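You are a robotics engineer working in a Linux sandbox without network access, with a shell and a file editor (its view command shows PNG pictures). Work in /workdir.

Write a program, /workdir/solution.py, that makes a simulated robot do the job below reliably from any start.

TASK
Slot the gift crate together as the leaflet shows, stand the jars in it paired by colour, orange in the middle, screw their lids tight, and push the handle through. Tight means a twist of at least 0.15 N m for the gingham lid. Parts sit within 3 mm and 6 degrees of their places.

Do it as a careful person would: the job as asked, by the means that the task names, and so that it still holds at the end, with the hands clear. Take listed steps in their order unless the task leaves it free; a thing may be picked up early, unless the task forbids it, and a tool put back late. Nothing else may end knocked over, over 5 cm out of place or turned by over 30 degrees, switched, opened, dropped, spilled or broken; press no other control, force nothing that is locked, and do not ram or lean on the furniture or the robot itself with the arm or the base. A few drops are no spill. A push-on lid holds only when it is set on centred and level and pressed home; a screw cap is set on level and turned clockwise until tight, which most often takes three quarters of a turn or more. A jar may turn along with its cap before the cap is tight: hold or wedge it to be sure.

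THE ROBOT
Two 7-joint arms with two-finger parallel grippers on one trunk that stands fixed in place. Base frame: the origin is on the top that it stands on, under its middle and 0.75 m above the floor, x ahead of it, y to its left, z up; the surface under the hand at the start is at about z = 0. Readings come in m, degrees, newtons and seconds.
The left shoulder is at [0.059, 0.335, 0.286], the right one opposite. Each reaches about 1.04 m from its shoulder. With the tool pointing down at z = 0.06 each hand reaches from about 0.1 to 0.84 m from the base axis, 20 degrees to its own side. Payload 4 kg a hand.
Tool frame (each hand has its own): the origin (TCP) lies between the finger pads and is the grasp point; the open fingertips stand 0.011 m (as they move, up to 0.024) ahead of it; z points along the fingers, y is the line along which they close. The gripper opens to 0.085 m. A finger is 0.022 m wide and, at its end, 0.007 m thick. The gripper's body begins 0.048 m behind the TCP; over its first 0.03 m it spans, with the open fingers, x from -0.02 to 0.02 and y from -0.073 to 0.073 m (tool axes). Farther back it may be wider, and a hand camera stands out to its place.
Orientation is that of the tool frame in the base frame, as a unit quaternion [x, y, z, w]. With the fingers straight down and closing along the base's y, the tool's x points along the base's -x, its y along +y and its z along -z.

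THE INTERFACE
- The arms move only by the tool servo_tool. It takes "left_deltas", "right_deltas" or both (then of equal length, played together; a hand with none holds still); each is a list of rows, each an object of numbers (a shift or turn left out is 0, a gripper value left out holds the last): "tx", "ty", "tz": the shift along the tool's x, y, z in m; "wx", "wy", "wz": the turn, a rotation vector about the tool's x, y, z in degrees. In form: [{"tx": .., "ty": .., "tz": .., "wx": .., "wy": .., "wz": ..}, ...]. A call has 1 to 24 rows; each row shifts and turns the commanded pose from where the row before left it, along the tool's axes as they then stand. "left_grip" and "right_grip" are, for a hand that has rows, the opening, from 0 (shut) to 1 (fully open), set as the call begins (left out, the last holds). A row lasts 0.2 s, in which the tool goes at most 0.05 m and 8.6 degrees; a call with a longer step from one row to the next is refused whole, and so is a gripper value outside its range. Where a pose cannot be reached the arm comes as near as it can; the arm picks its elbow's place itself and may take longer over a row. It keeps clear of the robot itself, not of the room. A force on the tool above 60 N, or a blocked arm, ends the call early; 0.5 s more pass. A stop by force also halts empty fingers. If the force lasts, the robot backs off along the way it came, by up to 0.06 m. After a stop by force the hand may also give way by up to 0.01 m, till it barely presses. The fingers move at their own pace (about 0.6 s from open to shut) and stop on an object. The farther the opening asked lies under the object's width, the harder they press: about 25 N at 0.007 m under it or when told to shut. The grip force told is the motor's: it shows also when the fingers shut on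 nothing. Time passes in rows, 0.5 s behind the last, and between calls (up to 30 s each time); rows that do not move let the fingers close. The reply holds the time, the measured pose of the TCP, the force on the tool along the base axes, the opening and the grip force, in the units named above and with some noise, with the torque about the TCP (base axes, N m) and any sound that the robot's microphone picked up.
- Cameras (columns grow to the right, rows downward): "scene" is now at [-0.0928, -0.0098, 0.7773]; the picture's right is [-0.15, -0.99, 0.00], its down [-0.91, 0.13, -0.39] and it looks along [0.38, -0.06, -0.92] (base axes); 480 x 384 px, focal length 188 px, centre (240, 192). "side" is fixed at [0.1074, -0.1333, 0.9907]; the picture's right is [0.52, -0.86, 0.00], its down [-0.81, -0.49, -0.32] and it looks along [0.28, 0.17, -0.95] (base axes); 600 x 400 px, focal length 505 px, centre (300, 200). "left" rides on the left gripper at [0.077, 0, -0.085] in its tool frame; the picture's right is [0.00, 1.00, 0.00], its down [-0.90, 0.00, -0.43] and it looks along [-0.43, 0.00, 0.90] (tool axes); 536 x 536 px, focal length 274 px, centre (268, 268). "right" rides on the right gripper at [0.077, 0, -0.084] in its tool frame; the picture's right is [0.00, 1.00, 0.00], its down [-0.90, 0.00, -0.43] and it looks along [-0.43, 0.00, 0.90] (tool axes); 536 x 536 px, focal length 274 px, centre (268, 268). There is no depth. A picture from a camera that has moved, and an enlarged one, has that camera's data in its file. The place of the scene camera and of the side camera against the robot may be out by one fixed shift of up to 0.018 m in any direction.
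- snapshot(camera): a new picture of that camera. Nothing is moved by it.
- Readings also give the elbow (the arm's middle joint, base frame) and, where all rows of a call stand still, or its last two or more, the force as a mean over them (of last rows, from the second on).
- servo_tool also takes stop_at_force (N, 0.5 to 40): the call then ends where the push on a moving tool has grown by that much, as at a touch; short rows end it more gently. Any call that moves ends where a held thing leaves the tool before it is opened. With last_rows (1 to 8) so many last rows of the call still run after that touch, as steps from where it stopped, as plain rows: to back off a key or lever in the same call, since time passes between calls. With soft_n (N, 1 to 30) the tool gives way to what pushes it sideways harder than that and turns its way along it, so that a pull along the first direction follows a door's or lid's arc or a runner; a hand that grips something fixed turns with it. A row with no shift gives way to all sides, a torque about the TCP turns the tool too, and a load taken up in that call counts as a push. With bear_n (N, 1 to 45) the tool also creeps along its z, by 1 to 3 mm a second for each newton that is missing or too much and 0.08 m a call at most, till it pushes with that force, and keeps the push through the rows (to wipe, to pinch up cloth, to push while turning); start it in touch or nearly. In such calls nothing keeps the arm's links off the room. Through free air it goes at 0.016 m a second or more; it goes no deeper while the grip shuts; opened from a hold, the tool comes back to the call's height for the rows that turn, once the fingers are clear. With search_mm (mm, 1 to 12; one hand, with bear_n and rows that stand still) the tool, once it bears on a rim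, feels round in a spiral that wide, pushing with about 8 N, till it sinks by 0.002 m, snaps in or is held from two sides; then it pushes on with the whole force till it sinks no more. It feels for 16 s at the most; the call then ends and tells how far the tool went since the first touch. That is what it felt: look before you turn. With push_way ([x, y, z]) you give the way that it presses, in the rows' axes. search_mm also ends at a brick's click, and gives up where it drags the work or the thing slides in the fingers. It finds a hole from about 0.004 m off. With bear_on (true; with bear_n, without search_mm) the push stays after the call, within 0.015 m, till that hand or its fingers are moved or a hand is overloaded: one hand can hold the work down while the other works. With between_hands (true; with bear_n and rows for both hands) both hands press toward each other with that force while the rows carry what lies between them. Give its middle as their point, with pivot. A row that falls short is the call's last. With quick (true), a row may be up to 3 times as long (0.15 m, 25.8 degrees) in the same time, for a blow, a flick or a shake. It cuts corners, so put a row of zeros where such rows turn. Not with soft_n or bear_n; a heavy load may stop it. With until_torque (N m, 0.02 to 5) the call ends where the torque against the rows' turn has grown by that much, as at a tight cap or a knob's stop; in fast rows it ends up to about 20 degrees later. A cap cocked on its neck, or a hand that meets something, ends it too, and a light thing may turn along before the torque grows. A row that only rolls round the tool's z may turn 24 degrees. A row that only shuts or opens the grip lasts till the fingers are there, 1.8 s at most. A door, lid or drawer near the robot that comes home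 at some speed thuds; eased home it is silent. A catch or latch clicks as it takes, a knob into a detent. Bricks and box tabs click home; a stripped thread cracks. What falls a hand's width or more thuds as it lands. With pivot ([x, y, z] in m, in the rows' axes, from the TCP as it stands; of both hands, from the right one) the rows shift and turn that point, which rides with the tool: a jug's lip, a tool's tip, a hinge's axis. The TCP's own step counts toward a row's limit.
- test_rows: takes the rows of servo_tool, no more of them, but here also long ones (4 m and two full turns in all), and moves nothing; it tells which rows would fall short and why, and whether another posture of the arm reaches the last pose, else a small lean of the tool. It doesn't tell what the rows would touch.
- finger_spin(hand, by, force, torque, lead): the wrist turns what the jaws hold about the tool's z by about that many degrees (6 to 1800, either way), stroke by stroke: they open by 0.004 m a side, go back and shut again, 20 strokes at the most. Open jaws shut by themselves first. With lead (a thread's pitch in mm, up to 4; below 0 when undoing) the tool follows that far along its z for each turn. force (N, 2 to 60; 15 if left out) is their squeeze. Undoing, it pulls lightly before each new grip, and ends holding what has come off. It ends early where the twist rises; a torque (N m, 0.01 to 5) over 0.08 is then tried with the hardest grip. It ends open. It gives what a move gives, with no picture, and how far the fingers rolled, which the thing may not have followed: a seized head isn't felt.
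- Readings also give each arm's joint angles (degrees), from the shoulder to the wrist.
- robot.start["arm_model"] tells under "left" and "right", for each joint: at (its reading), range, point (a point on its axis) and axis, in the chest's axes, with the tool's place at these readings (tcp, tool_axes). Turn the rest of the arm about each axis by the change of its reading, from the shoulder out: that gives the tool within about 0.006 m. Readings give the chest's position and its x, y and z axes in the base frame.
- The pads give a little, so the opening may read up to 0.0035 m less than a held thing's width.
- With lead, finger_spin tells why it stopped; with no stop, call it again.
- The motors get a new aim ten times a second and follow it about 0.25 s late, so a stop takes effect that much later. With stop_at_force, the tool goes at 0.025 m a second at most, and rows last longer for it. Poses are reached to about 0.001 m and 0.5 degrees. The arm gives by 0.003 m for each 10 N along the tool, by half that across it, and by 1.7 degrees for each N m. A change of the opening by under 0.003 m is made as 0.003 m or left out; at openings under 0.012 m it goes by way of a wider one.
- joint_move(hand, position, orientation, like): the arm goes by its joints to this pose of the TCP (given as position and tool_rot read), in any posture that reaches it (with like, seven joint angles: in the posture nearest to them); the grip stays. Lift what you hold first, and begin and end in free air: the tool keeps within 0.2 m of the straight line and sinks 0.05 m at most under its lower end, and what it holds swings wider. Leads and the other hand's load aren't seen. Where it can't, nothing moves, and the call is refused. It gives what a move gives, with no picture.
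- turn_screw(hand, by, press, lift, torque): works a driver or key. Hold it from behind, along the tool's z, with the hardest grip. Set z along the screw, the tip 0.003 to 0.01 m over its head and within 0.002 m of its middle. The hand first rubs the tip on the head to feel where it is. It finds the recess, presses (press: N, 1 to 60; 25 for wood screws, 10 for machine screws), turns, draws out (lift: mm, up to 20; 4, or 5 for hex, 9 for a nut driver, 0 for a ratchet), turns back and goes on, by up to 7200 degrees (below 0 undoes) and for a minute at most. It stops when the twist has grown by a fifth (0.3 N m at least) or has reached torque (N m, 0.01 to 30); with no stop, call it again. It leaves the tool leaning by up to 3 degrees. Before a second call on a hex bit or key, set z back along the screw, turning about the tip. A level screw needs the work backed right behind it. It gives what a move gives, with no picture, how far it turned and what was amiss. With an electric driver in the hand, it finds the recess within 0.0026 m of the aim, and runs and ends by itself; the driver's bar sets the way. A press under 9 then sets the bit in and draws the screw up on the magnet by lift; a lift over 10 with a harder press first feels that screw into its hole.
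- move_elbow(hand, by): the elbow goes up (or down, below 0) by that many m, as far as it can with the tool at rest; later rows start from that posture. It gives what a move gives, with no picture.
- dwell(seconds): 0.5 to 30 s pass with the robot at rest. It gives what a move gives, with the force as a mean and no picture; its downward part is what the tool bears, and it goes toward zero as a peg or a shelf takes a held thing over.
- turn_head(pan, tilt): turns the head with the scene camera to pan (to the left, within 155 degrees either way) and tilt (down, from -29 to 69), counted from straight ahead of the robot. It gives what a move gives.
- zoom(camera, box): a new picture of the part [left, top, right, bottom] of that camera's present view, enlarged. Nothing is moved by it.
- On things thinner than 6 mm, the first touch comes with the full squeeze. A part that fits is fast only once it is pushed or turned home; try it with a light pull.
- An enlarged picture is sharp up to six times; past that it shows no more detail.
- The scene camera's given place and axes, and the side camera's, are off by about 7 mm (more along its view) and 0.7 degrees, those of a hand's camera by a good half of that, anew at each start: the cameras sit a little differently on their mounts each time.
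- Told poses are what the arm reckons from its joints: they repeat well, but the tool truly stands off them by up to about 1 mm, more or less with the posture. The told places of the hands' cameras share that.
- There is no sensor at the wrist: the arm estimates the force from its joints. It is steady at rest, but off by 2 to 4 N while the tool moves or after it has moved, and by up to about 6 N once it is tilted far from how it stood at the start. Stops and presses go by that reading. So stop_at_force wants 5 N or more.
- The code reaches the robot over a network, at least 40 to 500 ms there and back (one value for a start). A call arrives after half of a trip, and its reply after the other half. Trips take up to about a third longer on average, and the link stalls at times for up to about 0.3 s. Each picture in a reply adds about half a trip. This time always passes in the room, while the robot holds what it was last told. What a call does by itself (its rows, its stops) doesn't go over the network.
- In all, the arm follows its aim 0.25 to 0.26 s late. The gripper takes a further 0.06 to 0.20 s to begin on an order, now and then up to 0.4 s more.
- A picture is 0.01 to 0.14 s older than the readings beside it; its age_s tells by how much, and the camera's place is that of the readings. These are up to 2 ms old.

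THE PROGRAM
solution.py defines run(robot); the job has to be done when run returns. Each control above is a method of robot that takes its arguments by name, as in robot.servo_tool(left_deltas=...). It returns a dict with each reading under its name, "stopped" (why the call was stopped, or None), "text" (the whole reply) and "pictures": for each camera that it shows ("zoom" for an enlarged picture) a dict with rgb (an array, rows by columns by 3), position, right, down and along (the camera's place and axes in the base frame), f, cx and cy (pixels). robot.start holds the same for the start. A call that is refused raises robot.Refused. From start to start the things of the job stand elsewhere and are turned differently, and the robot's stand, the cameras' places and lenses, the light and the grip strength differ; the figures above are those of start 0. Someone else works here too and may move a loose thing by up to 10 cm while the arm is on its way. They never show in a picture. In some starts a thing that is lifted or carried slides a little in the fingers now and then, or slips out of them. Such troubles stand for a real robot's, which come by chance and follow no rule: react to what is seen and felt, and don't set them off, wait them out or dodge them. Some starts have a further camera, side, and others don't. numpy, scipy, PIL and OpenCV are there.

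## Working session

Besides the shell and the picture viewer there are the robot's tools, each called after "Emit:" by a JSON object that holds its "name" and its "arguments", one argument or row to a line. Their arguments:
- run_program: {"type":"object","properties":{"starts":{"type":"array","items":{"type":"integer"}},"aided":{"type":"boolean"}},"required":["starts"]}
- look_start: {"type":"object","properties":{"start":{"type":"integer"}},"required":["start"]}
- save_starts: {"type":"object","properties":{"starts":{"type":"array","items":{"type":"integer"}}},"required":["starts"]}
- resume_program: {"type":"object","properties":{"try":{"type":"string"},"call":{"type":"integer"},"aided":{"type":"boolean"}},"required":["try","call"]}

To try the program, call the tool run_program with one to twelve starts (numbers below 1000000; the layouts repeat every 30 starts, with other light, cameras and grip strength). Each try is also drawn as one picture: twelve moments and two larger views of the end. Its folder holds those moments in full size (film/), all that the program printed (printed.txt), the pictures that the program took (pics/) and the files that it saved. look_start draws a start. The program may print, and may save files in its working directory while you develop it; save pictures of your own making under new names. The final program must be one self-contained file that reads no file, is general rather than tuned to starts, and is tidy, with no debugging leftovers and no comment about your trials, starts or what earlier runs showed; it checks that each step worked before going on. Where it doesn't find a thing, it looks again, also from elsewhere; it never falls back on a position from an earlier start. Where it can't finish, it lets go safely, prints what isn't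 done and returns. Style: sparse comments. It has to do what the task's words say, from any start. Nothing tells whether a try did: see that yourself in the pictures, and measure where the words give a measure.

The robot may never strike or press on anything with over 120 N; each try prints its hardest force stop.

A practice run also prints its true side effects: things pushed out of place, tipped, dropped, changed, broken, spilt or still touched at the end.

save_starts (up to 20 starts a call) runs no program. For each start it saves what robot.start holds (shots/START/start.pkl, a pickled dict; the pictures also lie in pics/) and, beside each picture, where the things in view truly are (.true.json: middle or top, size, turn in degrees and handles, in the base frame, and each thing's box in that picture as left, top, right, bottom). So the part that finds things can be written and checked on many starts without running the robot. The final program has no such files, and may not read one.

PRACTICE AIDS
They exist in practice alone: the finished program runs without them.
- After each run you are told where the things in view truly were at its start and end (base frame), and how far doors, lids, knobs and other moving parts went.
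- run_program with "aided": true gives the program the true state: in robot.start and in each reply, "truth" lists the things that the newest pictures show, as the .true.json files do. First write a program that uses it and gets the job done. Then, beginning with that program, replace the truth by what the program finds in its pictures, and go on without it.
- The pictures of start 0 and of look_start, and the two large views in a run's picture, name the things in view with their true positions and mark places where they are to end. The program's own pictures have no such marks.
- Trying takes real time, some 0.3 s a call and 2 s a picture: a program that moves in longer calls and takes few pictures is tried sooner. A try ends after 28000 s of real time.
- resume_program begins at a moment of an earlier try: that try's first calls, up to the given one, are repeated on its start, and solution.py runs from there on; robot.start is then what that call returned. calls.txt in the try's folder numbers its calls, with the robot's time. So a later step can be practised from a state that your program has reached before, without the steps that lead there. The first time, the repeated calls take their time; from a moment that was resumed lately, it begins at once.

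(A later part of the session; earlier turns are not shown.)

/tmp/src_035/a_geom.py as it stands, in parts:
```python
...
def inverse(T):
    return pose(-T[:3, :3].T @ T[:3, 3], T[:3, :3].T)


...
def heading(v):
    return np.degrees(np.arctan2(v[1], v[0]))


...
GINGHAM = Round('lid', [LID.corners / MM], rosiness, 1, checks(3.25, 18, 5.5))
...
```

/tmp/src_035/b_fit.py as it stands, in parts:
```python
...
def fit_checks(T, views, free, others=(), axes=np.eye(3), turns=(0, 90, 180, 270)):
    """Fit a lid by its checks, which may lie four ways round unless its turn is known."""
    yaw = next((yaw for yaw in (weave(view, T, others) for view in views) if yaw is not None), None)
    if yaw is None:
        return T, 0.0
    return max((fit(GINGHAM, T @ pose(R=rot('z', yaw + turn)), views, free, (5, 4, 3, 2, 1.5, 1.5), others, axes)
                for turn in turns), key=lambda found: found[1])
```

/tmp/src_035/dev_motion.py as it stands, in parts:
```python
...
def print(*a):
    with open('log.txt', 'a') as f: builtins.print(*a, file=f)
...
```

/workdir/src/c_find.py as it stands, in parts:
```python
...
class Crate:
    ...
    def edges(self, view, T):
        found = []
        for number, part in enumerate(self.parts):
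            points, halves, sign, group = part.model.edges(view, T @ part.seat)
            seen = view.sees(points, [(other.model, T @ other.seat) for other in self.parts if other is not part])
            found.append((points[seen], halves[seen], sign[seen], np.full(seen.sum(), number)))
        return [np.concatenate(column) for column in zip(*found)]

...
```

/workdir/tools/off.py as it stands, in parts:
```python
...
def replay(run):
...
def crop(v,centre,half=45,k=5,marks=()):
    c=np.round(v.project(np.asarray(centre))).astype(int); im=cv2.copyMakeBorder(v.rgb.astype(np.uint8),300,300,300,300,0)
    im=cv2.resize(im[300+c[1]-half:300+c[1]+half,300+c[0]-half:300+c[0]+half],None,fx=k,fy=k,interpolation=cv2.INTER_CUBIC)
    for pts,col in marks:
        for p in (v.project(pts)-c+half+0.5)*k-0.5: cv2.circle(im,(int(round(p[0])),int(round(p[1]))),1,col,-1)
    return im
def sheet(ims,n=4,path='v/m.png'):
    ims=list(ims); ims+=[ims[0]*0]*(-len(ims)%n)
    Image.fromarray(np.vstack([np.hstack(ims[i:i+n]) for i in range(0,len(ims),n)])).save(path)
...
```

```bash
cd /workdir; for s in 125 133; do echo == $s; awk '/=== step 13/{f=1} f' runs/037_start$s/log.txt | grep -v -e stock -e ' plan ' -e 'held before' | cut -c1-130 | head -34; done
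```

```text
== 125
437 819 === step 13 cherry lid real 1048
440 827 seen lid [ 353.  -344.2   14.5] y164.97 tilt 0.0
443 832 seen lid [ 353.1 -344.2   14.5] y165.00 tilt 0.0
447 841 grip lid 0.041 0.042
451 847 held 0.79 lid [368.4  44.2 162.8] y-105.21 tilt 0.1
451 847 crate 0.8791 [340.3  -1.1   0.1] y0.03
453 849 held 0.78 lid [368.5  43.6 108.2] y-104.78 tilt 0.6
453 849 crate 0.8445 [340.5  -0.9   0.1] y0.06
453 849 locate jar 0.7955
453 849 jar jar [368.6  55.5  46.8] y-89.18 tilt 0.2
455 854   .. stopped in row 10 (right hand): the force on the tool changed by as much as was asked; the commanded  
455 854 lowered 0 0 -5.901e-05
455 854 lowered lid [368.6  56.2  73.3] y-104.82 tilt 0.2
459 857 crate 0.8772 [340.3  -0.7  -0. ] y0.06
459 857 placed 0.72 lid [368.6  55.6  71.9] y-104.82 tilt 1.0
459 857 spans left ((82 127) (262 268))
459 857 spans right ((-258 -234) (-96 -75))
462 868 crate 0.8474 [341.   -0.6  -0.4] y-0.03
462 868 lid on 0.81 lid [368.8  56.6  71.5] y-105.06 tilt 0.8
462 868 locate jar 0.8837
462 868 jar skew 0.1 threaded -0.5 jar [369.1  56.3  47.1] y-89.92 tilt 0.1
467 877 stroke -41 -41.5 40.89 0.0418 twist 0.34
467 877 stroke lid [368.8  56.6  73. ] y-146.56 tilt 0.1
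472 886 stroke -41 -40 80.89 0.0418 twist -0.04
472 886 stroke lid [368.8  56.6  72.5] y173.44 tilt 0.1
477 894 stroke -41 -41.5 122.4 0.041 twist 0.17
477 894 stroke lid [368.8  56.6  72. ] y131.94 tilt 0.1
482 902 stroke -41 -40 162.4 0.0421 twist -0.17
482 902 stroke lid [368.8  56.6  71.5] y91.94 tilt 0.1
487 910 stroke -36.61 -36.31 198.7 0.0425 twist 0.2
487 910 stroke lid [368.8  56.6  71.3] y55.63 tilt 0.1
492 917 stroke -7 -6.5 205.2 0.0421 twist 0.07
492 917 stroke lid [368.8  56.6  71.3] y49.13 tilt 0.1
493 919 twist 0.09
== 133
507 984 === step 13 cherry lid real 1086
510 992 seen lid [ 360.4 -329.1   14.5] y-0.11 tilt 0.0
513 997 seen lid [ 360.5 -329.    14.5] y-0.11 tilt 0.0
517 1006 grip lid 0.0412 0.042
521 1013 held 0.78 lid [367.2  45.2 163.8] y134.34 tilt 0.0
521 1013 crate 0.8737 [340.3  -0.1   2. ] y0.09
523 1015 held 0.73 lid [368.4  44.5 108.5] y135.35 tilt 0.3
523 1015 crate 0.8293 [340.2   0.1   1.3] y0.15
523 1015 locate jar 0.84
523 1015 jar jar [369.   54.3  46.8] y0.72 tilt 0.2
525 1020   .. stopped in row 10 (right hand): the force on the tool changed by as much as was asked; the commanded  
525 1020 lowered 0 0 0.0002323
525 1020 lowered lid [369.9  53.2  73.6] y135.28 tilt 0.4
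529 1023 crate 0.8361 [340.1  -0.2   1.7] y0.08
529 1023 placed 0.76 lid [369.7  53.4  73.5] y135.46 tilt 0.4
529 1023 spans left ((79 130) (259 268))
529 1023 spans right ((-259 -229) (-100 -73))
532 1035 crate 0.681 [341.6  -0.8   0.9] y0.11
532 1035 lid on 0.53 lid [370.3  53.7  72.4] y135.75 tilt 0.6
532 1035 locate jar 0.8689
532 1035 jar skew 0.9 threaded 0.3 jar [370.3  53.6  47. ] y0.96 tilt 0.0
537 1044 stroke -47 -47.5 46.94 0.0412 twist 0.3
537 1044 stroke lid [371.   53.5  72.9] y87.99 tilt 0.0
542 1053 stroke -47 -46 92.94 0.0416 twist 0.45
542 1053 stroke lid [371.   53.5  72.3] y41.99 tilt 0.0
547 1061 stroke -47 -47.5 140.4 0.0412 twist 0.26
547 1061 stroke lid [371.   53.5  71.7] y-5.51 tilt 0.0
552 1070 stroke -47 -46 186.4 0.0412 twist 0.42
552 1070 stroke lid [371.   53.5  71.2] y-51.51 tilt 0.0
557 1078 stroke -12.56 -10.78 197.2 0.0416 twist 0.54
557 1078 stroke lid [371.   53.5  71.2] y-62.29 tilt 0.0
559 1079 stroke -7 -8 205.2 0.0416 twist 0.53
559 1079 stroke lid [371.   53.5  71.2] y-70.29 tilt 0.0
560 1082 twist 0.3
```

```bash
cd /workdir; awk '/=== step 14/{f=1} f' runs/037_start123/log.txt | grep -v -e stock -e ' plan ' -e 'held before' -e '  \.\. stopped' | cut -c1-150 | head -30; echo; grep -B16 -A6 "not in its place" runs/037_start131/log.txt | grep -v -e stock -e ' plan ' -e 'held before' -e '  \.\. stopped' | cut -c1-150; grep "final.*lid" runs/037_start129/log.txt | cut -c1-80
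```

```text
467 1006 === step 14 cherry lid real 978
471 1020 seen lid [ 362.2 -329.6   14.5] y-0.18 tilt 0.0
474 1027 seen lid [ 362.2 -329.5   14.5] y-0.07 tilt 0.0
478 1039 grip lid 0.0422 0.042
482 1047 held 0.60 lid [315.6  45.6 163.5] y31.01 tilt 0.3
482 1047 crate 0.718 [341.1   0.7   0.5] y-0.03
484 1049 held 0.62 lid [313.4  46.1 108.6] y30.40 tilt 0.9
484 1049 crate 0.7318 [341.3   1.3   1.5] y-0.29
484 1049 locate jar 0.7007
484 1049 jar jar [311.4  56.4  46.8] y-0.10 tilt 0.2
486 1055 lowered 0 0 0.003896
486 1055 lowered lid [311.   57.   77.2] y29.96 tilt 0.0
487 1056 lowered -0.3941 0.4916 0.002091
487 1056 lowered lid [311.2  56.6  75.4] y29.81 tilt 0.1
491 1061 crate 0.7489 [341.    1.3   1.7] y-0.27
491 1061 placed 0.28 lid [316.5  56.7  73.9] y5.55 tilt 1.5
493 1066 crate 0.6734 [340.9   1.    1.9] y-0.30
493 1066 placed 0.22 lid [316.3  57.1  74.3] y4.41 tilt 1.8
495 1072 crate 0.6854 [341.1   1.3   1.8] y-0.29
495 1072 placed 0.22 lid [306.7  55.8  73.8] y8.22 tilt 2.8
495 1072 TROUBLE the cherry lid is not in its place
500 1084 crate 0.77 [340.8   1.    2.2] y-0.13
504 1097 TROUBLE the cherry lid is not where it was
509 1108 crate 0.7839 [341.    0.3   0.5] y-0.17
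523 1139 found lid ()
527 1166 seen lid [ 291.8 -264.8   14.5] y102.39 tilt 0.0
530 1175 seen lid [ 292.1 -264.6   14.5] y102.16 tilt 0.0
534 1186 grip lid 0.0422 0.042
538 1193 held 0.73 lid [311.2  45.4 165.3] y90.92 tilt 0.3
538 1193 crate 0.748 [340.9   1.    1.7] y-0.26

627 1112 lowered lid [314.9   4.1  78.6] y29.68 tilt 0.4
629 1114 lowered 0.8 1.386 0.004322
629 1114 lowered lid [316.3   5.3  77.8] y29.68 tilt 0.4
631 1118 lowered -0.8 -1.386 0.002822
631 1118 lowered lid [315.    2.3  76.3] y29.68 tilt 0.4
632 1119 lowered -0.2321 -1.639 0.002223
632 1119 lowered lid [315.7   2.5  75.7] y29.52 tilt 0.4
636 1122 crate 0.6783 [343.6   0.6   1.4] y-0.38
636 1122 placed 0.25 lid [320.3   2.5  75.2] y20.57 tilt 2.8
638 1126 crate 0.7411 [343.1   0.5   1.4] y-0.35
638 1126 placed 0.25 lid [319.8   1.4  73.5] y21.48 tilt 1.6
640 1132 crate 0.7177 [343.    0.8   1.7] y-0.32
640 1132 placed 0.23 lid [315.7   3.5  76.7] y22.85 tilt 3.5
640 1132 TROUBLE the apricot lid is not in its place
645 1141 crate 0.7979 [343.    0.5   1.4] y-0.24
649 1155 TROUBLE the apricot lid is not where it was
654 1162 crate 0.7693 [341.7   0.7   1. ] y-0.14
668 1188 found lid ((None [ 0.314 -0.015  0.07 ] 0.71 40) (None [0.657 0.238 0.005] 0.42 0))
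916 1445 final 0.81 lid [369.5  56.7  70.8] y-75.24 tilt 0.6
916 1445 final 0.78 lid [311.6  57.   70.8] y-151.40 tilt 1.3
916 1445 final 0.83 lid [368.6   2.4  70.7] y32.97 tilt 0.8
916 1445 final 0.24 lid [313.5  -2.7  70.1] y-146.16 tilt 0.8
916 1445 final 0.81 lid [368.8 -55.9  70.5] y-163.98 tilt 0.6
916 1445 final 0.79 lid [309.7 -55.4  70.2] y136.15 tilt 0.5
931 1479 final 0.88 lid [312.8   0.7  70.1] y-150.29 tilt 0.1
```

```bash
cd /workdir; awk '$1>=493' runs/037_start125/log.txt | grep -v -e stock -e ' plan ' -e 'stroke lid' | cut -c1-130 | head -24; echo; awk '$1>=560' runs/037_start133/log.txt | grep -v -e stock -e ' plan ' -e 'stroke lid' | cut -c1-130 | head -22; cat > tools/t3.py <<'EOF'
from off import *
ims=[]
for spec in sys.argv[3:]:
    run,calls,place=spec.split(':'); vs=replay('runs/'+run); calls=list(map(int,calls.split(','))); place=np.array(list(map(float,place.split(','))))/1000
    for c in calls:
        v=[v for v in vs if v.call<=c][-1]; h=int(sys.argv[1])
        im=crop(v,place,h,120/h).copy(); im=cv2.resize(im,(240,240)); cv2.putText(im,'%s %d'%(run[-3:],v.call),(4,16),0,0.55,(255,255,0),2); ims.append(im)
sheet(ims,int(sys.argv[2]))
EOF
cp tools/t3.py tools/show.py; python3 tools/show.py 85 6 037_start123:484,491,493,495,500,504:312,56,70 037_start131:624,636,638,640,645,649:314,2,70
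```

```text
493 919 twist 0.09
496 922 stroke -7 -3.5 208.7 0.0418 twist 0.42
497 924 twist 0.35
500 927 stroke 14 14.5 194.2 0.0418 twist 0.04
505 934 stroke 15.19 15.1 179.1 0.0421 twist -0.05
508 938 crate 0.671 [341.4  -0.5   0.6] y-0.08
508 938 lid on 0.76 lid [370.9  61.8  70. ] y75.18 tilt 0.1
508 938 locate jar 0.7063
508 938 jar skew -19.4 threaded 159.7 jar [370.5  62.2  47.1] y-109.45 tilt 0.1
510 942   .. stopped in row 5 (left hand): the force on the tool changed by as much as was asked; the commanded p  
510 942 TROUBLE the fingers do not get round the lid
515 949 crate 0.7913 [340.7   0.2   1. ] y-0.05
515 949 spans left ((98 119))
515 949 spans right ((-258 -240))
515 949 TROUBLE no room to turn the lid
517 952 crate 0.8328 [340.6   0.2   0.5] y-0.01
517 952 spans left ((98 119))
517 952 spans right ((-258 -240))
517 952 TROUBLE no room to turn the lid
519 954 crate 0.8155 [341.1   0.1   0.9] y0.07
519 954 spans left ((98 119))
519 954 spans right ((-258 -240))
519 954 TROUBLE no room to turn the lid
521 957 crate 0.8264 [340.9   0.2   0.6] y0.03

560 1082 twist 0.3
563 1085 stroke 19.56 20.28 184.9 0.0416 twist 0.16
568 1092 stroke 5.936 5.968 179 0.0412 twist 0.23
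571 1095 crate 0.6318 [341.6  -0.9   0.5] y0.22
571 1095 lid on 0.59 lid [370.7  55.3  70.8] y-43.72 tilt 0.8
571 1095 locate jar 0.5947
571 1095 jar skew 25.1 threaded 204.1 jar [371.7  52.6  47.2] y25.34 tilt 0.2
576 1104 stroke -25.12 -24.56 203.5 0.0412 twist 0.41
579 1108 crate 0.5626 [342.2  -1.    1.5] y0.08
579 1108 lid on 0.56 lid [368.3  54.8  70.5] y-68.31 tilt 0.3
579 1108 locate jar 0.7157
579 1108 jar skew 44.7 threaded 248.2 jar [371.   52.9  47. ] y44.74 tilt 0.1
584 1118 stroke -44.66 -35.83 239.4 0.0412 twist 0.61
589 1125 stroke -8.829 0.0853 239.3 0.0412 twist 0.75
591 1127 stroke -8.915 -5.957 245.2 0.0412 twist 0.78
593 1128 stroke -2.957 -2.979 248.2 0.0412 twist 0.84
596 1132 crate 0.2979 [326.5  15.2   0.9] y-7.78
596 1132 TROUBLE the crate is not where it was
601 1140 crate 0.308 [323.6  31.6  -0.1] y-11.50
601 1140 TROUBLE the crate is not where it was
603 1145 crate 0.3875 [325.8  32.7  -0.1] y-20.88
603 1145 TROUBLE the crate is not where it was
```

View /workdir/v/m.png

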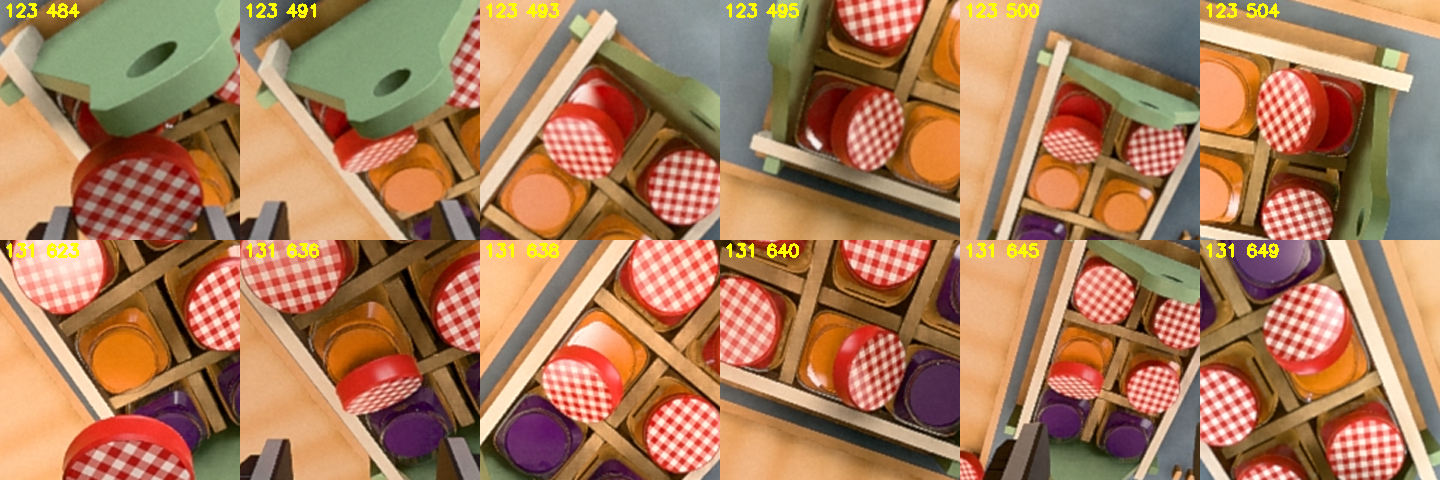

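```bash
cd /workdir; awk '$1>=612 && $1<=627' runs/037_start131/log.txt | grep -v -e stock -e ' plan ' | cut -c1-110; for f in runs/03[57]*/log.txt; do awk '/=== step/{lid=($0~/lid/)} lid && / held 0/{h=h" "$4} lid && /locate jar/{j=$5} lid && /lowered 0 0/{printf "%.1f(%s j%.2f) ", $6*1000, h, j; h=""} END{print ""}' $f; done | cut -c1-260
cat > tools/t3.py <<'EOF'
from off import *
ims=[]
for run,calls in (('037_start123',(482,484)),('037_start131',(621,623))):
    vs=replay('runs/'+run)
    for c in calls:
        k=max(i for i,v in enumerate(vs) if v.call<=c); v=vs[k]; T=v.tool@v.info['held'][1]
        T2,sc=fit_checks(T,[v],(3,0.7,2,0.4,5,6),axes=v.tool[:3,:3],turns=[0])
        print(run,v.call,'in hand',(v.info['held'][1][:3,3]*1000).round(1),'->',((inverse(v.tool)@T2)[:3,3]*1000).round(1),round(sc,2),'tool yaw',round(heading(-v.tool[:3,0])))
        ims.append(crop(v,T[:3,3],80,2.25,[(GINGHAM.edges(v,T2)[0],(0,255,0))]))
sheet(ims,4)
EOF
python3 tools/t3.py
```

```text
612 1085 seen lid [ 287.2 -330.2   14.5] y-0.25 tilt 0.0
615 1090 seen lid [ 286.9 -330.3   14.5] y-0.24 tilt 0.0
619 1099 grip lid 0.0424 0.042
623 1106 held before lid [315.1   0.2 163.8] y29.65 tilt 0.1
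623 1106 held 0.79 lid [315.5  -0.1 164.4] y29.60 tilt 0.1
623 1106 crate 0.701 [343.    0.7   0.7] y-0.28
625 1107 held before lid [315.2   0.6 109.4] y29.61 tilt 0.1
625 1107 held 0.77 lid [315.3   0.7 109.5] y29.61 tilt 0.2
625 1107 crate 0.6134 [343.3   0.5   1.4] y-0.36
625 1107 locate jar 0.7794
625 1107 jar jar [315.3   3.9  47. ] y94.16 tilt 0.1
627 1112   .. stopped in row 9 (right hand): the force on the tool changed by as much as was asked; the comman
627 1112 lowered 0 0 0.005122
627 1112 lowered lid [314.9   4.1  78.6] y29.68 tilt 0.4
-0.1( 0.80 0.76 j0.81) -0.1( 0.82 0.82 j0.71) 5.4( 0.82 0.76 j0.82) -0.7( 0.88 0.84 j0.83) -0.9( 0.81 0.80 j0.75) -0.3( 0.87 0.84 j0.90) 

-0.7( 0.87 0.82 j0.80) -0.8( 0.84 0.84 j0.72) -0.7( 0.85 0.83 j0.81) -0.8( 0.00 0.80 0.82 j0.89) -1.2( 0.90 0.87 j0.93) -0.9( 0.85 0.86 j0.90) 
0.0( 0.88 0.84 j0.84) -0.3( 0.84 0.83 j0.75) -0.7( 0.91 0.87 j0.81) 5.0( 0.88 0.81 j0.81) -0.6( 0.87 0.89 j0.94) 
-0.4( 0.68 0.60 j0.84) -0.8( 0.63 0.60 j0.76) -0.2( 0.65 0.55 j0.87) -0.1( 0.64 0.64 j0.86) -0.5( 0.00 0.00 0.69 0.65 j0.92) -0.1( 0.68 0.72 j0.84) 
0.2( 0.88 0.85 j0.78) -0.1( 0.88 0.89 j0.72) 0.1( 0.88 0.82 j0.90) -0.5( 0.91 0.87 j0.83) -0.2( 0.83 0.82 0.91 0.88 j0.94) -0.7( 0.92 0.88 j0.89) 
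-0.1( 0.77 0.77 j0.80) 0.4( 0.74 0.76 j0.78) 0.4( 0.84 0.77 j0.84) 0.0( 0.83 0.67 j0.87) -0.3( 0.77 0.74 j0.79) -0.2( 0.82 0.78 j0.87) 
-0.3( 0.76 0.70 j0.81) 2.8( 0.67 0.71 j0.82) 0.0( 0.82 0.67 j0.82) -0.1( 0.82 0.72 j0.91) -0.2( 0.77 0.78 j0.95) 0.1( 0.77 0.78 j0.88) 
-0.9( 0.91 0.90 j0.93) 3.9( 0.81 0.84 j0.81) 4.5( 0.72 0.70 j0.80) 5.1( 0.92 0.90 j0.81) -0.5( 0.90 0.89 j0.94) -0.4( 0.00 0.92 0.90 j0.81) 
0.8( 0.79 0.72 j0.82) 3.9( 0.60 0.62 j0.70) 16.3( 0.73 0.75 j0.65) 15.0( 0.73 0.73 j0.63) 15.6( 0.77 0.69 j0.76) 15.6( 0.74 0.69 j0.82) 15.1( 0.77 0.71 j0.75) 12.9( 0.81 0.78 j0.57) 
0.1( 0.83 0.77 j0.79) -0.3( 0.79 0.77 j0.81) -0.2( 0.81 0.82 j0.75) 0.1( 0.86 0.72 j0.83) -0.3( 0.85 0.83 j0.95) -0.7( 0.87 0.85 j0.90) 
-0.1( 0.79 0.78 j0.80) 
-0.0( 0.71 0.64 j0.76) 0.5( 0.66 0.65 j0.75) 0.1( 0.70 0.69 j0.86) 0.1( 0.65 0.64 j0.84) 0.3( 0.81 0.70 j0.79) 0.0( 0.73 0.69 j0.87) 
-0.2( 0.82 0.74 j0.83) -0.4( 0.79 0.73 j0.81) -0.4( 0.82 0.81 j0.76) 0.1( 0.77 0.78 j0.83) -0.4( 0.79 0.75 j0.82) -0.3( 0.79 0.78 j0.86) 
-0.3( 0.70 0.65 j0.81) -0.9( 0.85 0.88 j0.88) -0.5( 0.67 0.69 j0.73) -0.7( 0.66 0.70 j0.78) -0.2( 0.74 0.71 j0.94) -0.6( 0.83 0.73 j0.65) 
-0.6( 0.87 0.84 j0.77) -0.4( 0.86 0.84 j0.86) -1.0( 0.87 0.79 j0.83) 0.1( 0.85 0.86 j0.80) -0.6( 0.91 0.90 j0.94) -0.6( 0.91 0.90 j0.91) 
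0.1( 0.84 0.82 j0.90) 0.7( 0.76 0.78 j0.80) 0.1( 0.86 0.73 j0.78) 5.1( 0.79 0.77 j0.78) -0.4( 0.79 0.80 j0.77) 0.0( 0.88 0.85 j0.94) -0.1( 0.78 0.75 j0.75) 
0.2( 0.78 0.73 j0.84) 
037_start123 482 in hand [10.8 -0.  21.5] -> [11.8  0.7 22.8] 0.6 tool yaw -120
037_start123 484 in hand [11.8  0.7 22.8] -> [12.1  0.8 22.8] 0.62 tool yaw -121Traceback (most recent call last):
  File "/workdir/tools/t3.py", line 6, in <module>
    k=max(i for i,v in enumerate(vs) if v.call<=c); v=vs[k]; T=v.tool@v.info['held'][1]
                                                                      ~~~~~~~~~~~~~~^^^
TypeError: 'NoneType' object is not subscriptable
```

View /workdir/v/m.png

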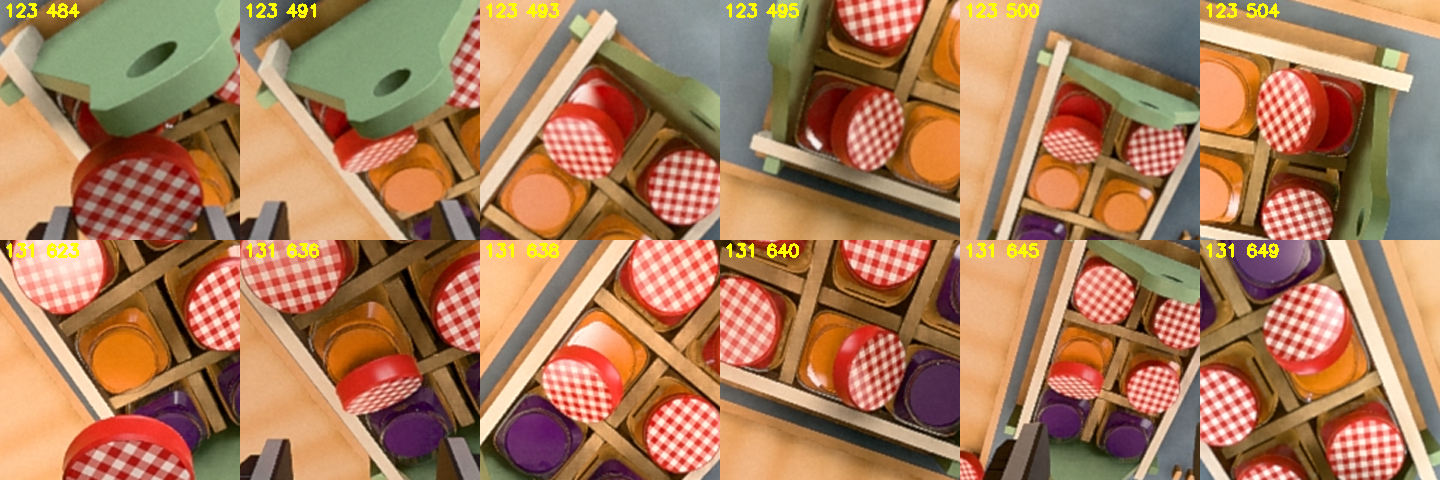

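```bash
cd /workdir && wc -l src/*.py && ls runs | tail -20 && cat tools/ed.py && cat tools/build.py
```

```text
   428 src/a_geom.py
   199 src/b_fit.py
    51 src/base0.py
   547 src/c_find.py
   184 src/d_arm.py
    81 src/dev_motion.py
   191 src/e_plan.py
   904 src/f_job.py
    18 src/run_hand.py
    26 src/run_survey.py
   118 src/z_debug.py
  2747 total
034_start8
035_start10
035_start19
035_start22
035_start23
035_start24
035_start25
036_start19
037_start120
037_start121
037_start122
037_start123
037_start124
037_start125
037_start126
037_start127
037_start128
037_start129
037_start131
037_start133
def sub(f,a,b,n=1):
    f='/workdir/src/'+f
    s=open(f).read(); assert s.count(a)>=1,(f,a); assert n==0 or s.count(a)==1,('many',f,a); open(f,'w').write(s.replace(a,b))
"""build.py dev [resume state file] | final"""
import sys, glob, re, os
text=''.join(open(f).read() for f in sorted(glob.glob('/workdir/src/[a-y]_*.py')))
if sys.argv[1]=='dev':
    text+=open('/workdir/src/z_debug.py').read()+'RESUME = %r\n'%(('/workdir/'+sys.argv[2]) if len(sys.argv)>2 else None)
    text+='DROP = %s\nGATHER = %s\nSEED = %s\n'%(os.environ.get('DROP','{}'),os.environ.get('GATHER','0'),os.environ.get('SEED','0'))
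else:
    lines=[l for l in text.split('\n') if not l.endswith('# dbg')]
    text='\n'.join(l[4:-len('  # dedent')] if l.endswith('# dedent') else l for l in lines)
compile(text,'solution.py','exec')
open('/workdir/solution.py','w').write(text); print(len(text.split('\n')),'lines')
```

```bash
cd /workdir && sed -n 1,420p src/f_job.py
```

```text
# ---------------------------------------------------------------- the job

class Step:
    """A part's seat in the crate's frame and the way there: offsets x, y, z in mm and a yaw. The first is for looking."""

    def __init__(self, name, model, place, yaw=0, via=(), jam=None):
        self.name, self.model, self.via, self.jam = name, model, np.array(via, float), jam
        self.seat = pose(np.multiply(place, MM), rot('z', yaw))
        self.thing, self.turned, self.stalls, self.done = None, 0.0, 0, False


def leaflet_steps():
    cells = [(x, y, jam) for y, jam in ((56, 'cherry'), (0, 'apricot'), (-56, 'grape')) for x in (28, -28)]
    return [*(Step('end', END, (0, y, 73), 0, [(0, 0, 28, 0)]) for y in (-84, 84)),
            *(Step('side', SIDE, (x, 0, 40), 90, [(0, 0, 50, 0)]) for x in (-56, 56)),
            Step('long divider', LONG, (0, 0, 36), 90, [(0, 0, 52, 35), (0, 0, 42, 22), (0, 0, 6, 20), (0, 0, 6, 0)]),
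            *(Step('short divider', SHORT, (0, y, 36), 0, [(0, 0, 50, 0)]) for y in (-28, 28)),
            *(Step(jam + ' jar', JAR, (x, y, 47), 0, [(0, -y / 5, 64, 0), (0, 0, 58, 0)], jam) for x, y, jam in cells),
            *(Step(jam + ' lid', LID, (x, y, 73.5), 0, [(0, -y / 5, 35, 0), (0, 0, 14, 0)]) for x, y, jam in cells),
            Step('handle', HANDLE, (0, 0, 121))]


class Strokes:
    """A hand that turns a lid on its jar, stroke by stroke between two yaws, and follows the lid by its checks."""

    def __init__(self, room, arm, step, low, high):
        self.room, self.arm, self.step, self.lid, self.low, self.high = room, arm, step, step.thing, low, high

    def above(self, yaw, rise):
        return np.r_[self.lid.place + UP * (tip_reach(LID_WIDTH) + rise), yaw, 0, 0]

    def rise(self, angle):
        """How the lid moves along the thread when it turns anticlockwise by an angle."""
        turned = self.step.turned
        return UP * LEAD / 360 * (min(turned, THREAD) - min(turned - angle, THREAD)) * (not self.step.stalls)

    def follow(self, expected):
        """See how far the lid has turned."""
        view, near = self.arm.look(free=False), self.room.nearby(LID, self.lid.T, [self.lid])
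        angle = weave(view, self.lid.T @ pose(R=rot('z', expected)), near)
        if angle is None or not -3.5 * MM < self.arm.opening - LID_WIDTH < 2 * MM:
            raise Trouble('the lid is not between the fingers')
        went = expected + angle
        self.lid.seat = shifted(self.lid.seat, self.rise(went), rot('z', went))
        self.lid.T, self.step.turned = self.room.frame @ self.lid.seat, self.step.turned - went
        return went

    def take_hold(self, yaw):
        self.arm.move(self.above(yaw, 0.045), self.above(yaw, 0.02), step=0.02, opening=LID_WIDTH + 0.009)
        if self.arm.feel(self.above(yaw, 0)) and self.arm.tool[2, 3] > self.above(yaw, 1 * MM)[2]:
            raise Trouble('the fingers do not get round the lid')
        self.arm.shut()

    def leave(self):
        self.arm.let_go(LID_RELEASE)
        self.arm.move(*[self.arm.backed(0.045)] * 3, step=0.02)

    def stroke(self, by):
        """Turn anticlockwise by so many degrees at most. Returns how far the fingers and the lid went."""
        arm = self.arm
        first, last = (self.low, self.high) if by > 0 else (self.high, self.low)
        if abs(last - arm.stance[3]) < min(abs(by), 6):
            arm.let_go(LID_RELEASE)
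            arm.move(*[np.r_[arm.stance[:3], first, 0, 0]] * 2)
            arm.shut()
        by = np.sign(by) * min(abs(by), abs(last - arm.stance[3]))
        arm.move(*[arm.stance + np.r_[self.rise(by), by, 0, 0]] * 3, turn=5)
        went = self.follow(by / 2)
        trace('stroke', by, went, self.step.turned, arm.opening, 'twist', arm.twist); compare('stroke', self.lid)  # dbg
        return by, went

    def turn(self, by):
        for _ in range(12):
            by -= self.stroke(by)[1]
            if abs(by) < 2:
                return

    def twist(self):
        """The twist on the lid, measured as what the reading loses when the fingers open."""
        holding = self.arm.twist
        self.arm.let_go(LID_RELEASE)
        twist = holding - self.arm.twist
        trace('twist', twist)  # dbg
        self.arm.shut()
        return twist

    def screw(self):
        """Turn clockwise, near the end in short turns, till the twist is well over what counts as tight."""
        step, lag, firmest = self.step, 0.0, 0.0
        for _ in range(45):
            moved, went = self.stroke(-7 if lag else -max(THREAD + 19 - step.turned, 7))
            lag = lag + went - moved if went - moved > 2.5 else 0.0
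            if lag > 4 or step.turned > THREAD + 22:
                firmest = max(firmest, self.twist())
            if firmest > TIGHT + 0.08 or lag > 24:
                break
        else:
            raise Trouble('the lid does not get tight')
        if step.turned < THREAD - 30:
            self.turn(step.turned + 30)
            self.arm.move(self.arm.backed(5 * MM), step=0.005)
            self.arm.feel(self.arm.backed(-7 * MM), force=5.5)
            step.turned, self.lid.seat[2, 3] = 0.0, step.seat[2, 3]
            raise Trouble('the lid was cocked on its neck')
        if firmest < TIGHT + 0.02:
            raise Trouble('the fingers slip before the lid is tight')
        step.stalls += 1


class Threading:
    """A hand that holds the handle by one end and feeds it through both holes, while the other hand sights its tip."""

    def __init__(self, job, arm, seat):
        self.job, self.room, self.arm, self.handle, self.seat = job, job.room, arm, arm.held, seat
        self.tip = np.array([0, 0, -np.sign(arm.grasp.G[2, 3]) * HANDLE.height / 2])
        self.way = unit(seat[:3, :3] @ self.tip)
        self.near, self.far = sorted((step.thing for step in job.steps if step.model is END), key=lambda end: end.seat[:3, 3] @ self.way)

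    def stance(self, short, rise=0.0):
        return self.arm.stance_for(self.room.frame @ shifted(self.seat, UP * rise - self.way * short) @ inverse(self.arm.in_hand))

    def depth(self, end):
        """How far the tip is past the face by which it enters an end."""
        return (apply(self.handle.T, self.tip) - end.place) @ self.room.frame[:3, :3] @ self.way + END.thickness / 2

    def ahead(self, distance):
        return self.arm.stance + np.r_[unit(self.handle.T[:3, :3] @ self.tip) * distance, 0, 0, 0]

    def hole_in(self, view, end):
        T, score = best_fit(END, end.T, [view], (3, 3, 3, 2, 0.5, 0.5), self.room.others(end), end.T[:3, :3], 0.7)
        trace('end', score, (apply(T, END.hole) - apply(end.T, END.hole)) * 1000)  # dbg
        if score < 0.45:
            raise Trouble('the crate\'s end is not to be seen')
        return apply(T, END.hole)

    def watch(self, end, turn=0):
        """Bring the free hand over an end, on the side of it that is nearer or, with a turn, on the other."""
        free = self.arm.other
        yaws = sorted(heading(self.room.frame[:3, 0]) + np.array([0, 180]), key=lambda yaw: abs(wrap(yaw - free.stance[3] - turn)))
        return self.job.view_of(free, apply(end.T, END.hole), yaws, 0.19, -5, -8)

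    def sight(self, end):
        """Note how the handle lies against this end's hole, as seen from both sides."""
        views = []
        for turn in (0, 180):
            view = self.watch(end, turn)
            view.move(pose(apply(end.T, END.hole) - self.hole_in(view, end)))
            views.append(view)
        before = self.handle.T
        T, score = best_fit(HANDLE, before, views, (2, 2, 3, 1.6, 1.6, 0), self.room.others(self.handle), before[:3, :3], 0.7)
        trace('tip', score, (apply(T, self.tip) - apply(before, self.tip)) * 1000); compare('handle', Thing(HANDLE, T))  # dbg
        if score < 0.4:
            raise Trouble('the handle is not to be seen')
        self.handle.T, self.arm.in_hand = T, inverse(self.arm.tool) @ T

    def aim_at(self, end):
        """Set the tip before the hole; for the far one by swinging the handle about the near one."""
        for _ in range(4):
            self.sight(end)
            tip, pivot, hole = apply(self.handle.T, self.tip), apply(self.near.T, END.hole), apply(end.T, END.hole)
            if end is self.near:
                goal, miss = self.stance(0.18), np.cross(hole - tip, self.room.frame[:3, 1])
            else:
                turn = np.cross(unit(tip - pivot), unit(hole - pivot))
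                goal = self.arm.stance_for(pose(pivot, spin(turn)) @ pose(-pivot) @ frame_of(self.ahead(-3.5 * MM - self.depth(end))))
                miss = turn * 0.16
            self.arm.move(goal, goal, goal, step=0.005)
            trace('miss', miss * 1000, self.depth(end))  # dbg
            if np.linalg.norm(miss) < 1 * MM:
                return

    def enter(self, end):
        """Push the tip through an end. If it catches, the force rises or the end gives way."""
        for _ in range(4):
            self.aim_at(end)
            before = self.hole_in(self.arm.other.look(), end)
            caught = self.arm.feel(self.ahead(12 * MM - self.depth(end)), force=6)
            view = self.arm.other.look()
            self.job.find_crate(view)
            pushed = np.linalg.norm(self.hole_in(view, end) - before)
            trace('entered', caught, pushed, self.depth(end)); compare('entered', self.handle)  # dbg
            if pushed < 3 * MM and (not caught or self.depth(end) > 9 * MM):
                return
            self.arm.move(self.ahead(-8 * MM - self.depth(end)), step=0.005)
        raise Trouble('the handle catches')

    def pass_holes(self):
        self.job.find_crate(self.watch(self.near))
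        if self.depth(self.near) < 9 * MM:
            self.enter(self.near)
        if self.depth(self.far) < 9 * MM:
            self.watch(self.far)
            if self.arm.feel(self.ahead(-8 * MM - self.depth(self.far)), force=10):
                raise Trouble('the handle sticks')
            self.enter(self.far)
        self.job.park(self.arm.other)

    def draw_out(self):
        """Take the handle out again. If it has left the fingers, it stays in the near hole."""
        free = self.arm.other
        free.attempt(free.backed(0.06))
        if self.arm.holds():
            self.arm.attempt(self.ahead(-max(self.depth(self.near) + 0.02, 0)), step=0.01)
        if not self.arm.holds() and self.room.threaded(self.handle):
            self.arm.let_go(self.arm.grasp.entry)
        self.job.park(free)


class Job:
    def __init__(self, robot):
        self.robot = robot
        self.arms = left, right = Arm(robot, 'left'), Arm(robot, 'right')
        left.other, right.other = right, left
        self.steps, self.room, self.lost, self.searches = leaflet_steps(), None, None, 0
        self.failures, self.offers = [], []

    def work(self):
        if not restore(self):  # dbg
            self.get_bearings()  # dedent
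        for step in self.steps:
            if step.done: continue  # dbg
            checkpoint(self, step)  # dbg
            self.carry_out(step)
        checkpoint(self, None)  # dbg
        self.inspect()

    # Moving about

    def clearance(self, arm, stance, opening=None, but=()):
        tool = frame_of(stance)
        moving = [(hand(arm.opening if opening is None else opening), tool)]
        moving += [(arm.held.model, tool @ arm.in_hand)] if arm.held and arm.held not in but else []
        around = self.room.others(arm.held, *but) + [(thing.model, thing.T) for thing in self.room.fixtures]
        around.append((hand(arm.other.opening), arm.other.tool))
        return min(gap(*one, *other, 0.02) for one in moving for other in around)

    def travel(self, arm, goal, opening=None):
        """Go to a stance, by way of the parking place if the arm has to be unwound."""
        why = None if arm.wound_up(goal) else arm.attempt(*self.route(arm, goal, opening), opening=opening)
        if arm.wound_up(arm.park if why == 'out of reach' else goal):
            arm.attempt(*self.route(arm, arm.park, opening), opening=opening)
            arm.unwind()
            why = arm.attempt(*self.route(arm, goal, opening))
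        if why == 'out of reach':
            arm.raise_elbow()
            why = arm.attempt(*self.route(arm, goal, opening))
        arm.check(why)

    def route(self, arm, goal, opening):
        """The way to a stance, as high up as it takes to pass everything."""
        start, widest = arm.stance, max(arm.opening, opening or 0)

        def through(stances):
            stances = arm.line(stances, 0.04, 8.4)[1:-1]
            return arm.line([*(arm.eased(stance) if min(np.abs(stance - end)[:3].max() for end in (start, goal)) > 0.02 else stance
                               for stance in stances), goal], 0.04, 8.4)[1:]

        path = through(arm.arc(start, goal))
        if self.room:
            need = max(0.9 * min(self.clearance(arm, stance, widest) for stance in (start, goal)), 6 * MM)
            for height in np.arange(max(start[2], goal[2]), 0.42, 0.025):
                if all(self.clearance(arm, stance, widest) > need for stance in path):
                    break
                up, over = (np.r_[stance[:2], height, stance[3:]] for stance in (start, goal))
                path = through([up, up, *arm.arc(up, over), over, goal])
        return [*path, goal]

    def park(self, arm):
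        if not arm.parked():
            self.travel(arm, arm.park)

    def hover(self, arm, goal, opening):
        """The nearest free stance from which the hand can go straight to the goal."""
        stances = [arm.backed(distance, goal) for distance in np.arange(0.06, 0.2, 0.015)]
        return next((stance for stance in stances if self.clearance(arm, stance, opening) > 0.012), stances[-1])

    def vantage(self, arm, target, yaws, distance=0.2, pitch=0, high=15):
        for lean, extra in ((0, 0), (0, 0.04), (20, 0), (0, 0.08), (-15, 0.04), (20, 0.08), (0, 0.14), (35, 0.08)):
            for yaw in yaws:
                stance = arm.aim(target, distance + extra, yaw, pitch + lean, high)
                if arm.reaches(stance) and not arm.cramped(stance) and (not self.room or self.clearance(arm, stance) > 0.018):
                    return stance
        return None

    def view_of(self, arm, target, yaws, distance=0.2, pitch=0, high=15):
        stance = self.vantage(arm, target, yaws, distance, pitch, high)
        if stance is None:
            raise Trouble('no place to look from')
        self.travel(arm, stance)
        return arm.look()

    # Looking round

    def get_bearings(self):
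        for arm in self.arms:
            self.travel(arm, arm.park, 0.085)
        views, base = [], self.spot_base()
        for arm in self.arms:
            self.park(arm.other)
            own = []
            for turn in (0, 35):
                for yaw, pitch, beside in ((10, 0, -0.09), (10, 0, 0.09), (90, 0, 0), (170, 15, 0.09), (170, -15, -0.09), (250, 0, 0)):
                    yaw = arm.side * (yaw - turn)
                    own.append(self.view_of(arm, base[:3, 3] + rot('z', yaw)[:, 1] * beside * arm.side, [yaw], 0.28, pitch))
                found, score = calibrate(own, base)
                trace('calibrated', arm.name, score, found[:3, 3], arm.mount.error[:3, 3])  # dbg
                if score > 0.7:
                    break
                base = self.spot_base(arm)
            else:
                raise Trouble(f'the {arm.name} camera could not be calibrated')
            base = found
            views += own + self.scan(arm, base[:3, 3], 0)
        self.room = Room(views, base)
        self.take_stock(views)

    def spot_base(self, arm=None):
        arm = arm or self.arms[0]
        for x, y, yaw in ((0.32, 0, 90), (0.32, 0, 180), (0.42, 0.1, 10), (0.3, -0.1, 140)):
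            view = self.view_of(arm, np.array([x, y, MAT]), [arm.side * yaw], 0.34)
            base, score = find_base(view, (x, y), (0.25, 0.25))
            if score > 0.65:
                return base
        raise Trouble('the crate\'s base is not to be seen')

    def scan(self, arm, middle, turn):
        """Pictures of this arm's half of the table."""
        sights = ((0.19, 0.08, 200, 0), (0.16, 0.25, 180, 10), (-0.04, 0.27, 180, -5), (0.08, 0.27, 90, 10), (0.02, 0.3, 20, -10))
        views = []
        for x, y, yaw, pitch in sights:
            stance = arm.eased(arm.aim(np.array([middle[0] + x, middle[1] + y * arm.side, MAT]), 0.34, (yaw + turn) * arm.side, pitch))
            if arm.reaches(stance):
                self.travel(arm, stance, 0.085)
                views.append(arm.look())
        return views

    def take_stock(self, views, tumbled=()):
        """Add the things that the room lacks, also any that lie askew near the given places. Returns doubtful finds."""
        kinds, doubts = [END, SIDE, HANDLE, LONG, SHORT, JAR, LID], []
        for thorough, (rank, model) in product((False, True), enumerate(kinds)):
            missing = sum(step.model is model for step in self.steps) - sum(thing.model is model for thing in self.room.things)
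            if missing and not (thorough and model in (END, JAR, LID)):
                # A part of a long plate can pass for a shorter one.
                shorter = [thing for thing in self.room.things if thing.seat is None and thing.model in kinds[rank + 1:5]]
                found = self.room.search(model, views, missing, but=shorter, thorough=thorough)
                for place in () if thorough else tumbled:
                    found = distinct(found + self.room.rummage(model, views, place), [], 0.3, missing + 2)
                trace('found', model.name, [(t.jam, t.place.round(3), round(t.score, 2), round(angle_between(t.T[:3, 2], UP))) for t in found]) if len(tumbled) else 0  # dbg
                sure = [thing for thing in found[:missing] if thing.score > SURE]
                doubts = [thing for thing in doubts if thing.model is not model] + found[len(sure):]
                self.room.things = [thing for thing in self.room.things if thing not in shorter or not any(map(thing.overlaps, sure))] + sure
        trace('stock', [(t.model.name, t.jam, t.place.round(3), round(t.score, 2)) for t in self.room.things if t.seat is None])  # dbg
        return doubts

    def look_about(self, place, turn, distance=0.28, slanted=False):
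        """Pictures of a place from several sides."""
        arm = self.arms[int(place[1] < 0)]
        self.park(arm.other)
        target = np.r_[place[:2], MAT]
        sights = [(arm.side * (yaw + turn), 0) for yaw in (30, 120, 210)]
        sights += [(heading(target - arm.shoulder) + arm.side * (yaw + turn / 3), -20) for yaw in (290, 205, 115, 30)] * slanted
        stances = [self.vantage(arm, target, [yaw], distance, pitch) for yaw, pitch in sights]
        views = []
        for stance in (stance for stance in stances if stance is not None):
            self.travel(arm, stance, 0.085)
            views.append(arm.look())
        return views

    def recount(self, place, turn, distance=0.28):
        """Look all round a place where something fell or went missing; what lay there may have been knocked aside."""
        views = self.look_about(place, turn, distance, slanted=True)
        if len(views) < 2:
            return []
        for thing in list(self.room.things):
            if thing.seat is None and np.linalg.norm((thing.place - place)[:2]) < 0.15:
                self.room.track(thing, views)
        known = list(self.room.things)
        doubts = self.take_stock(views, [place])
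        for thing in self.room.things:
            thing.tries -= thing not in known
        return doubts

    def find(self, step):
        """The loose things that suit a step; looks for one that was lost, and all over the table if none is known."""
        def suited():
            return [thing for thing in self.room.things if thing.model is step.model and thing.jam == step.jam and thing.seat is None]

        def follow_up(doubts):
            for doubt in [doubt for doubt in doubts if doubt.model is step.model][:2]:
                if not suited():
                    self.recount(doubt.place, turn + 25, 0.23)

        turn = (0, 45, -45, 20)[self.searches % 4]
        if self.lost is not None:
            place, self.lost, self.searches = self.lost, None, self.searches + 1
            follow_up(self.recount(place, turn))
        if not suited():
            self.searches += 1
            views = self.look_about(self.room.frame[:3, 3], turn)
            for arm in self.arms:
                self.park(arm.other)
                views += self.scan(arm, self.room.frame[:3, 3], turn)
            follow_up(self.take_stock(views, box((-0.13, 0.13), (-0.29, 0, 0.29), (0,)) + np.r_[self.room.centre, 0]))
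        if not suited():
            raise Trouble(f'no {step.name} is to be found')
        return suited()

    def find_crate(self, view):
        if not self.room.track_crate([view]):
            raise Trouble('the crate is not where it was')

    # Taking

    def goals(self, step):
        if step.model is HANDLE:
            return [self.room.frame @ step.seat @ pose([0, -way * 0.007, 0], rot('z', -90 * way) @ rot('y', -90)) @ pose(R=turn)
                    for way in (1, -1) for turn in (np.eye(3), rot('x', 180))]
        return [self.room.frame @ step.seat @ pose(R=turn) for turn in step.model.turns]
```

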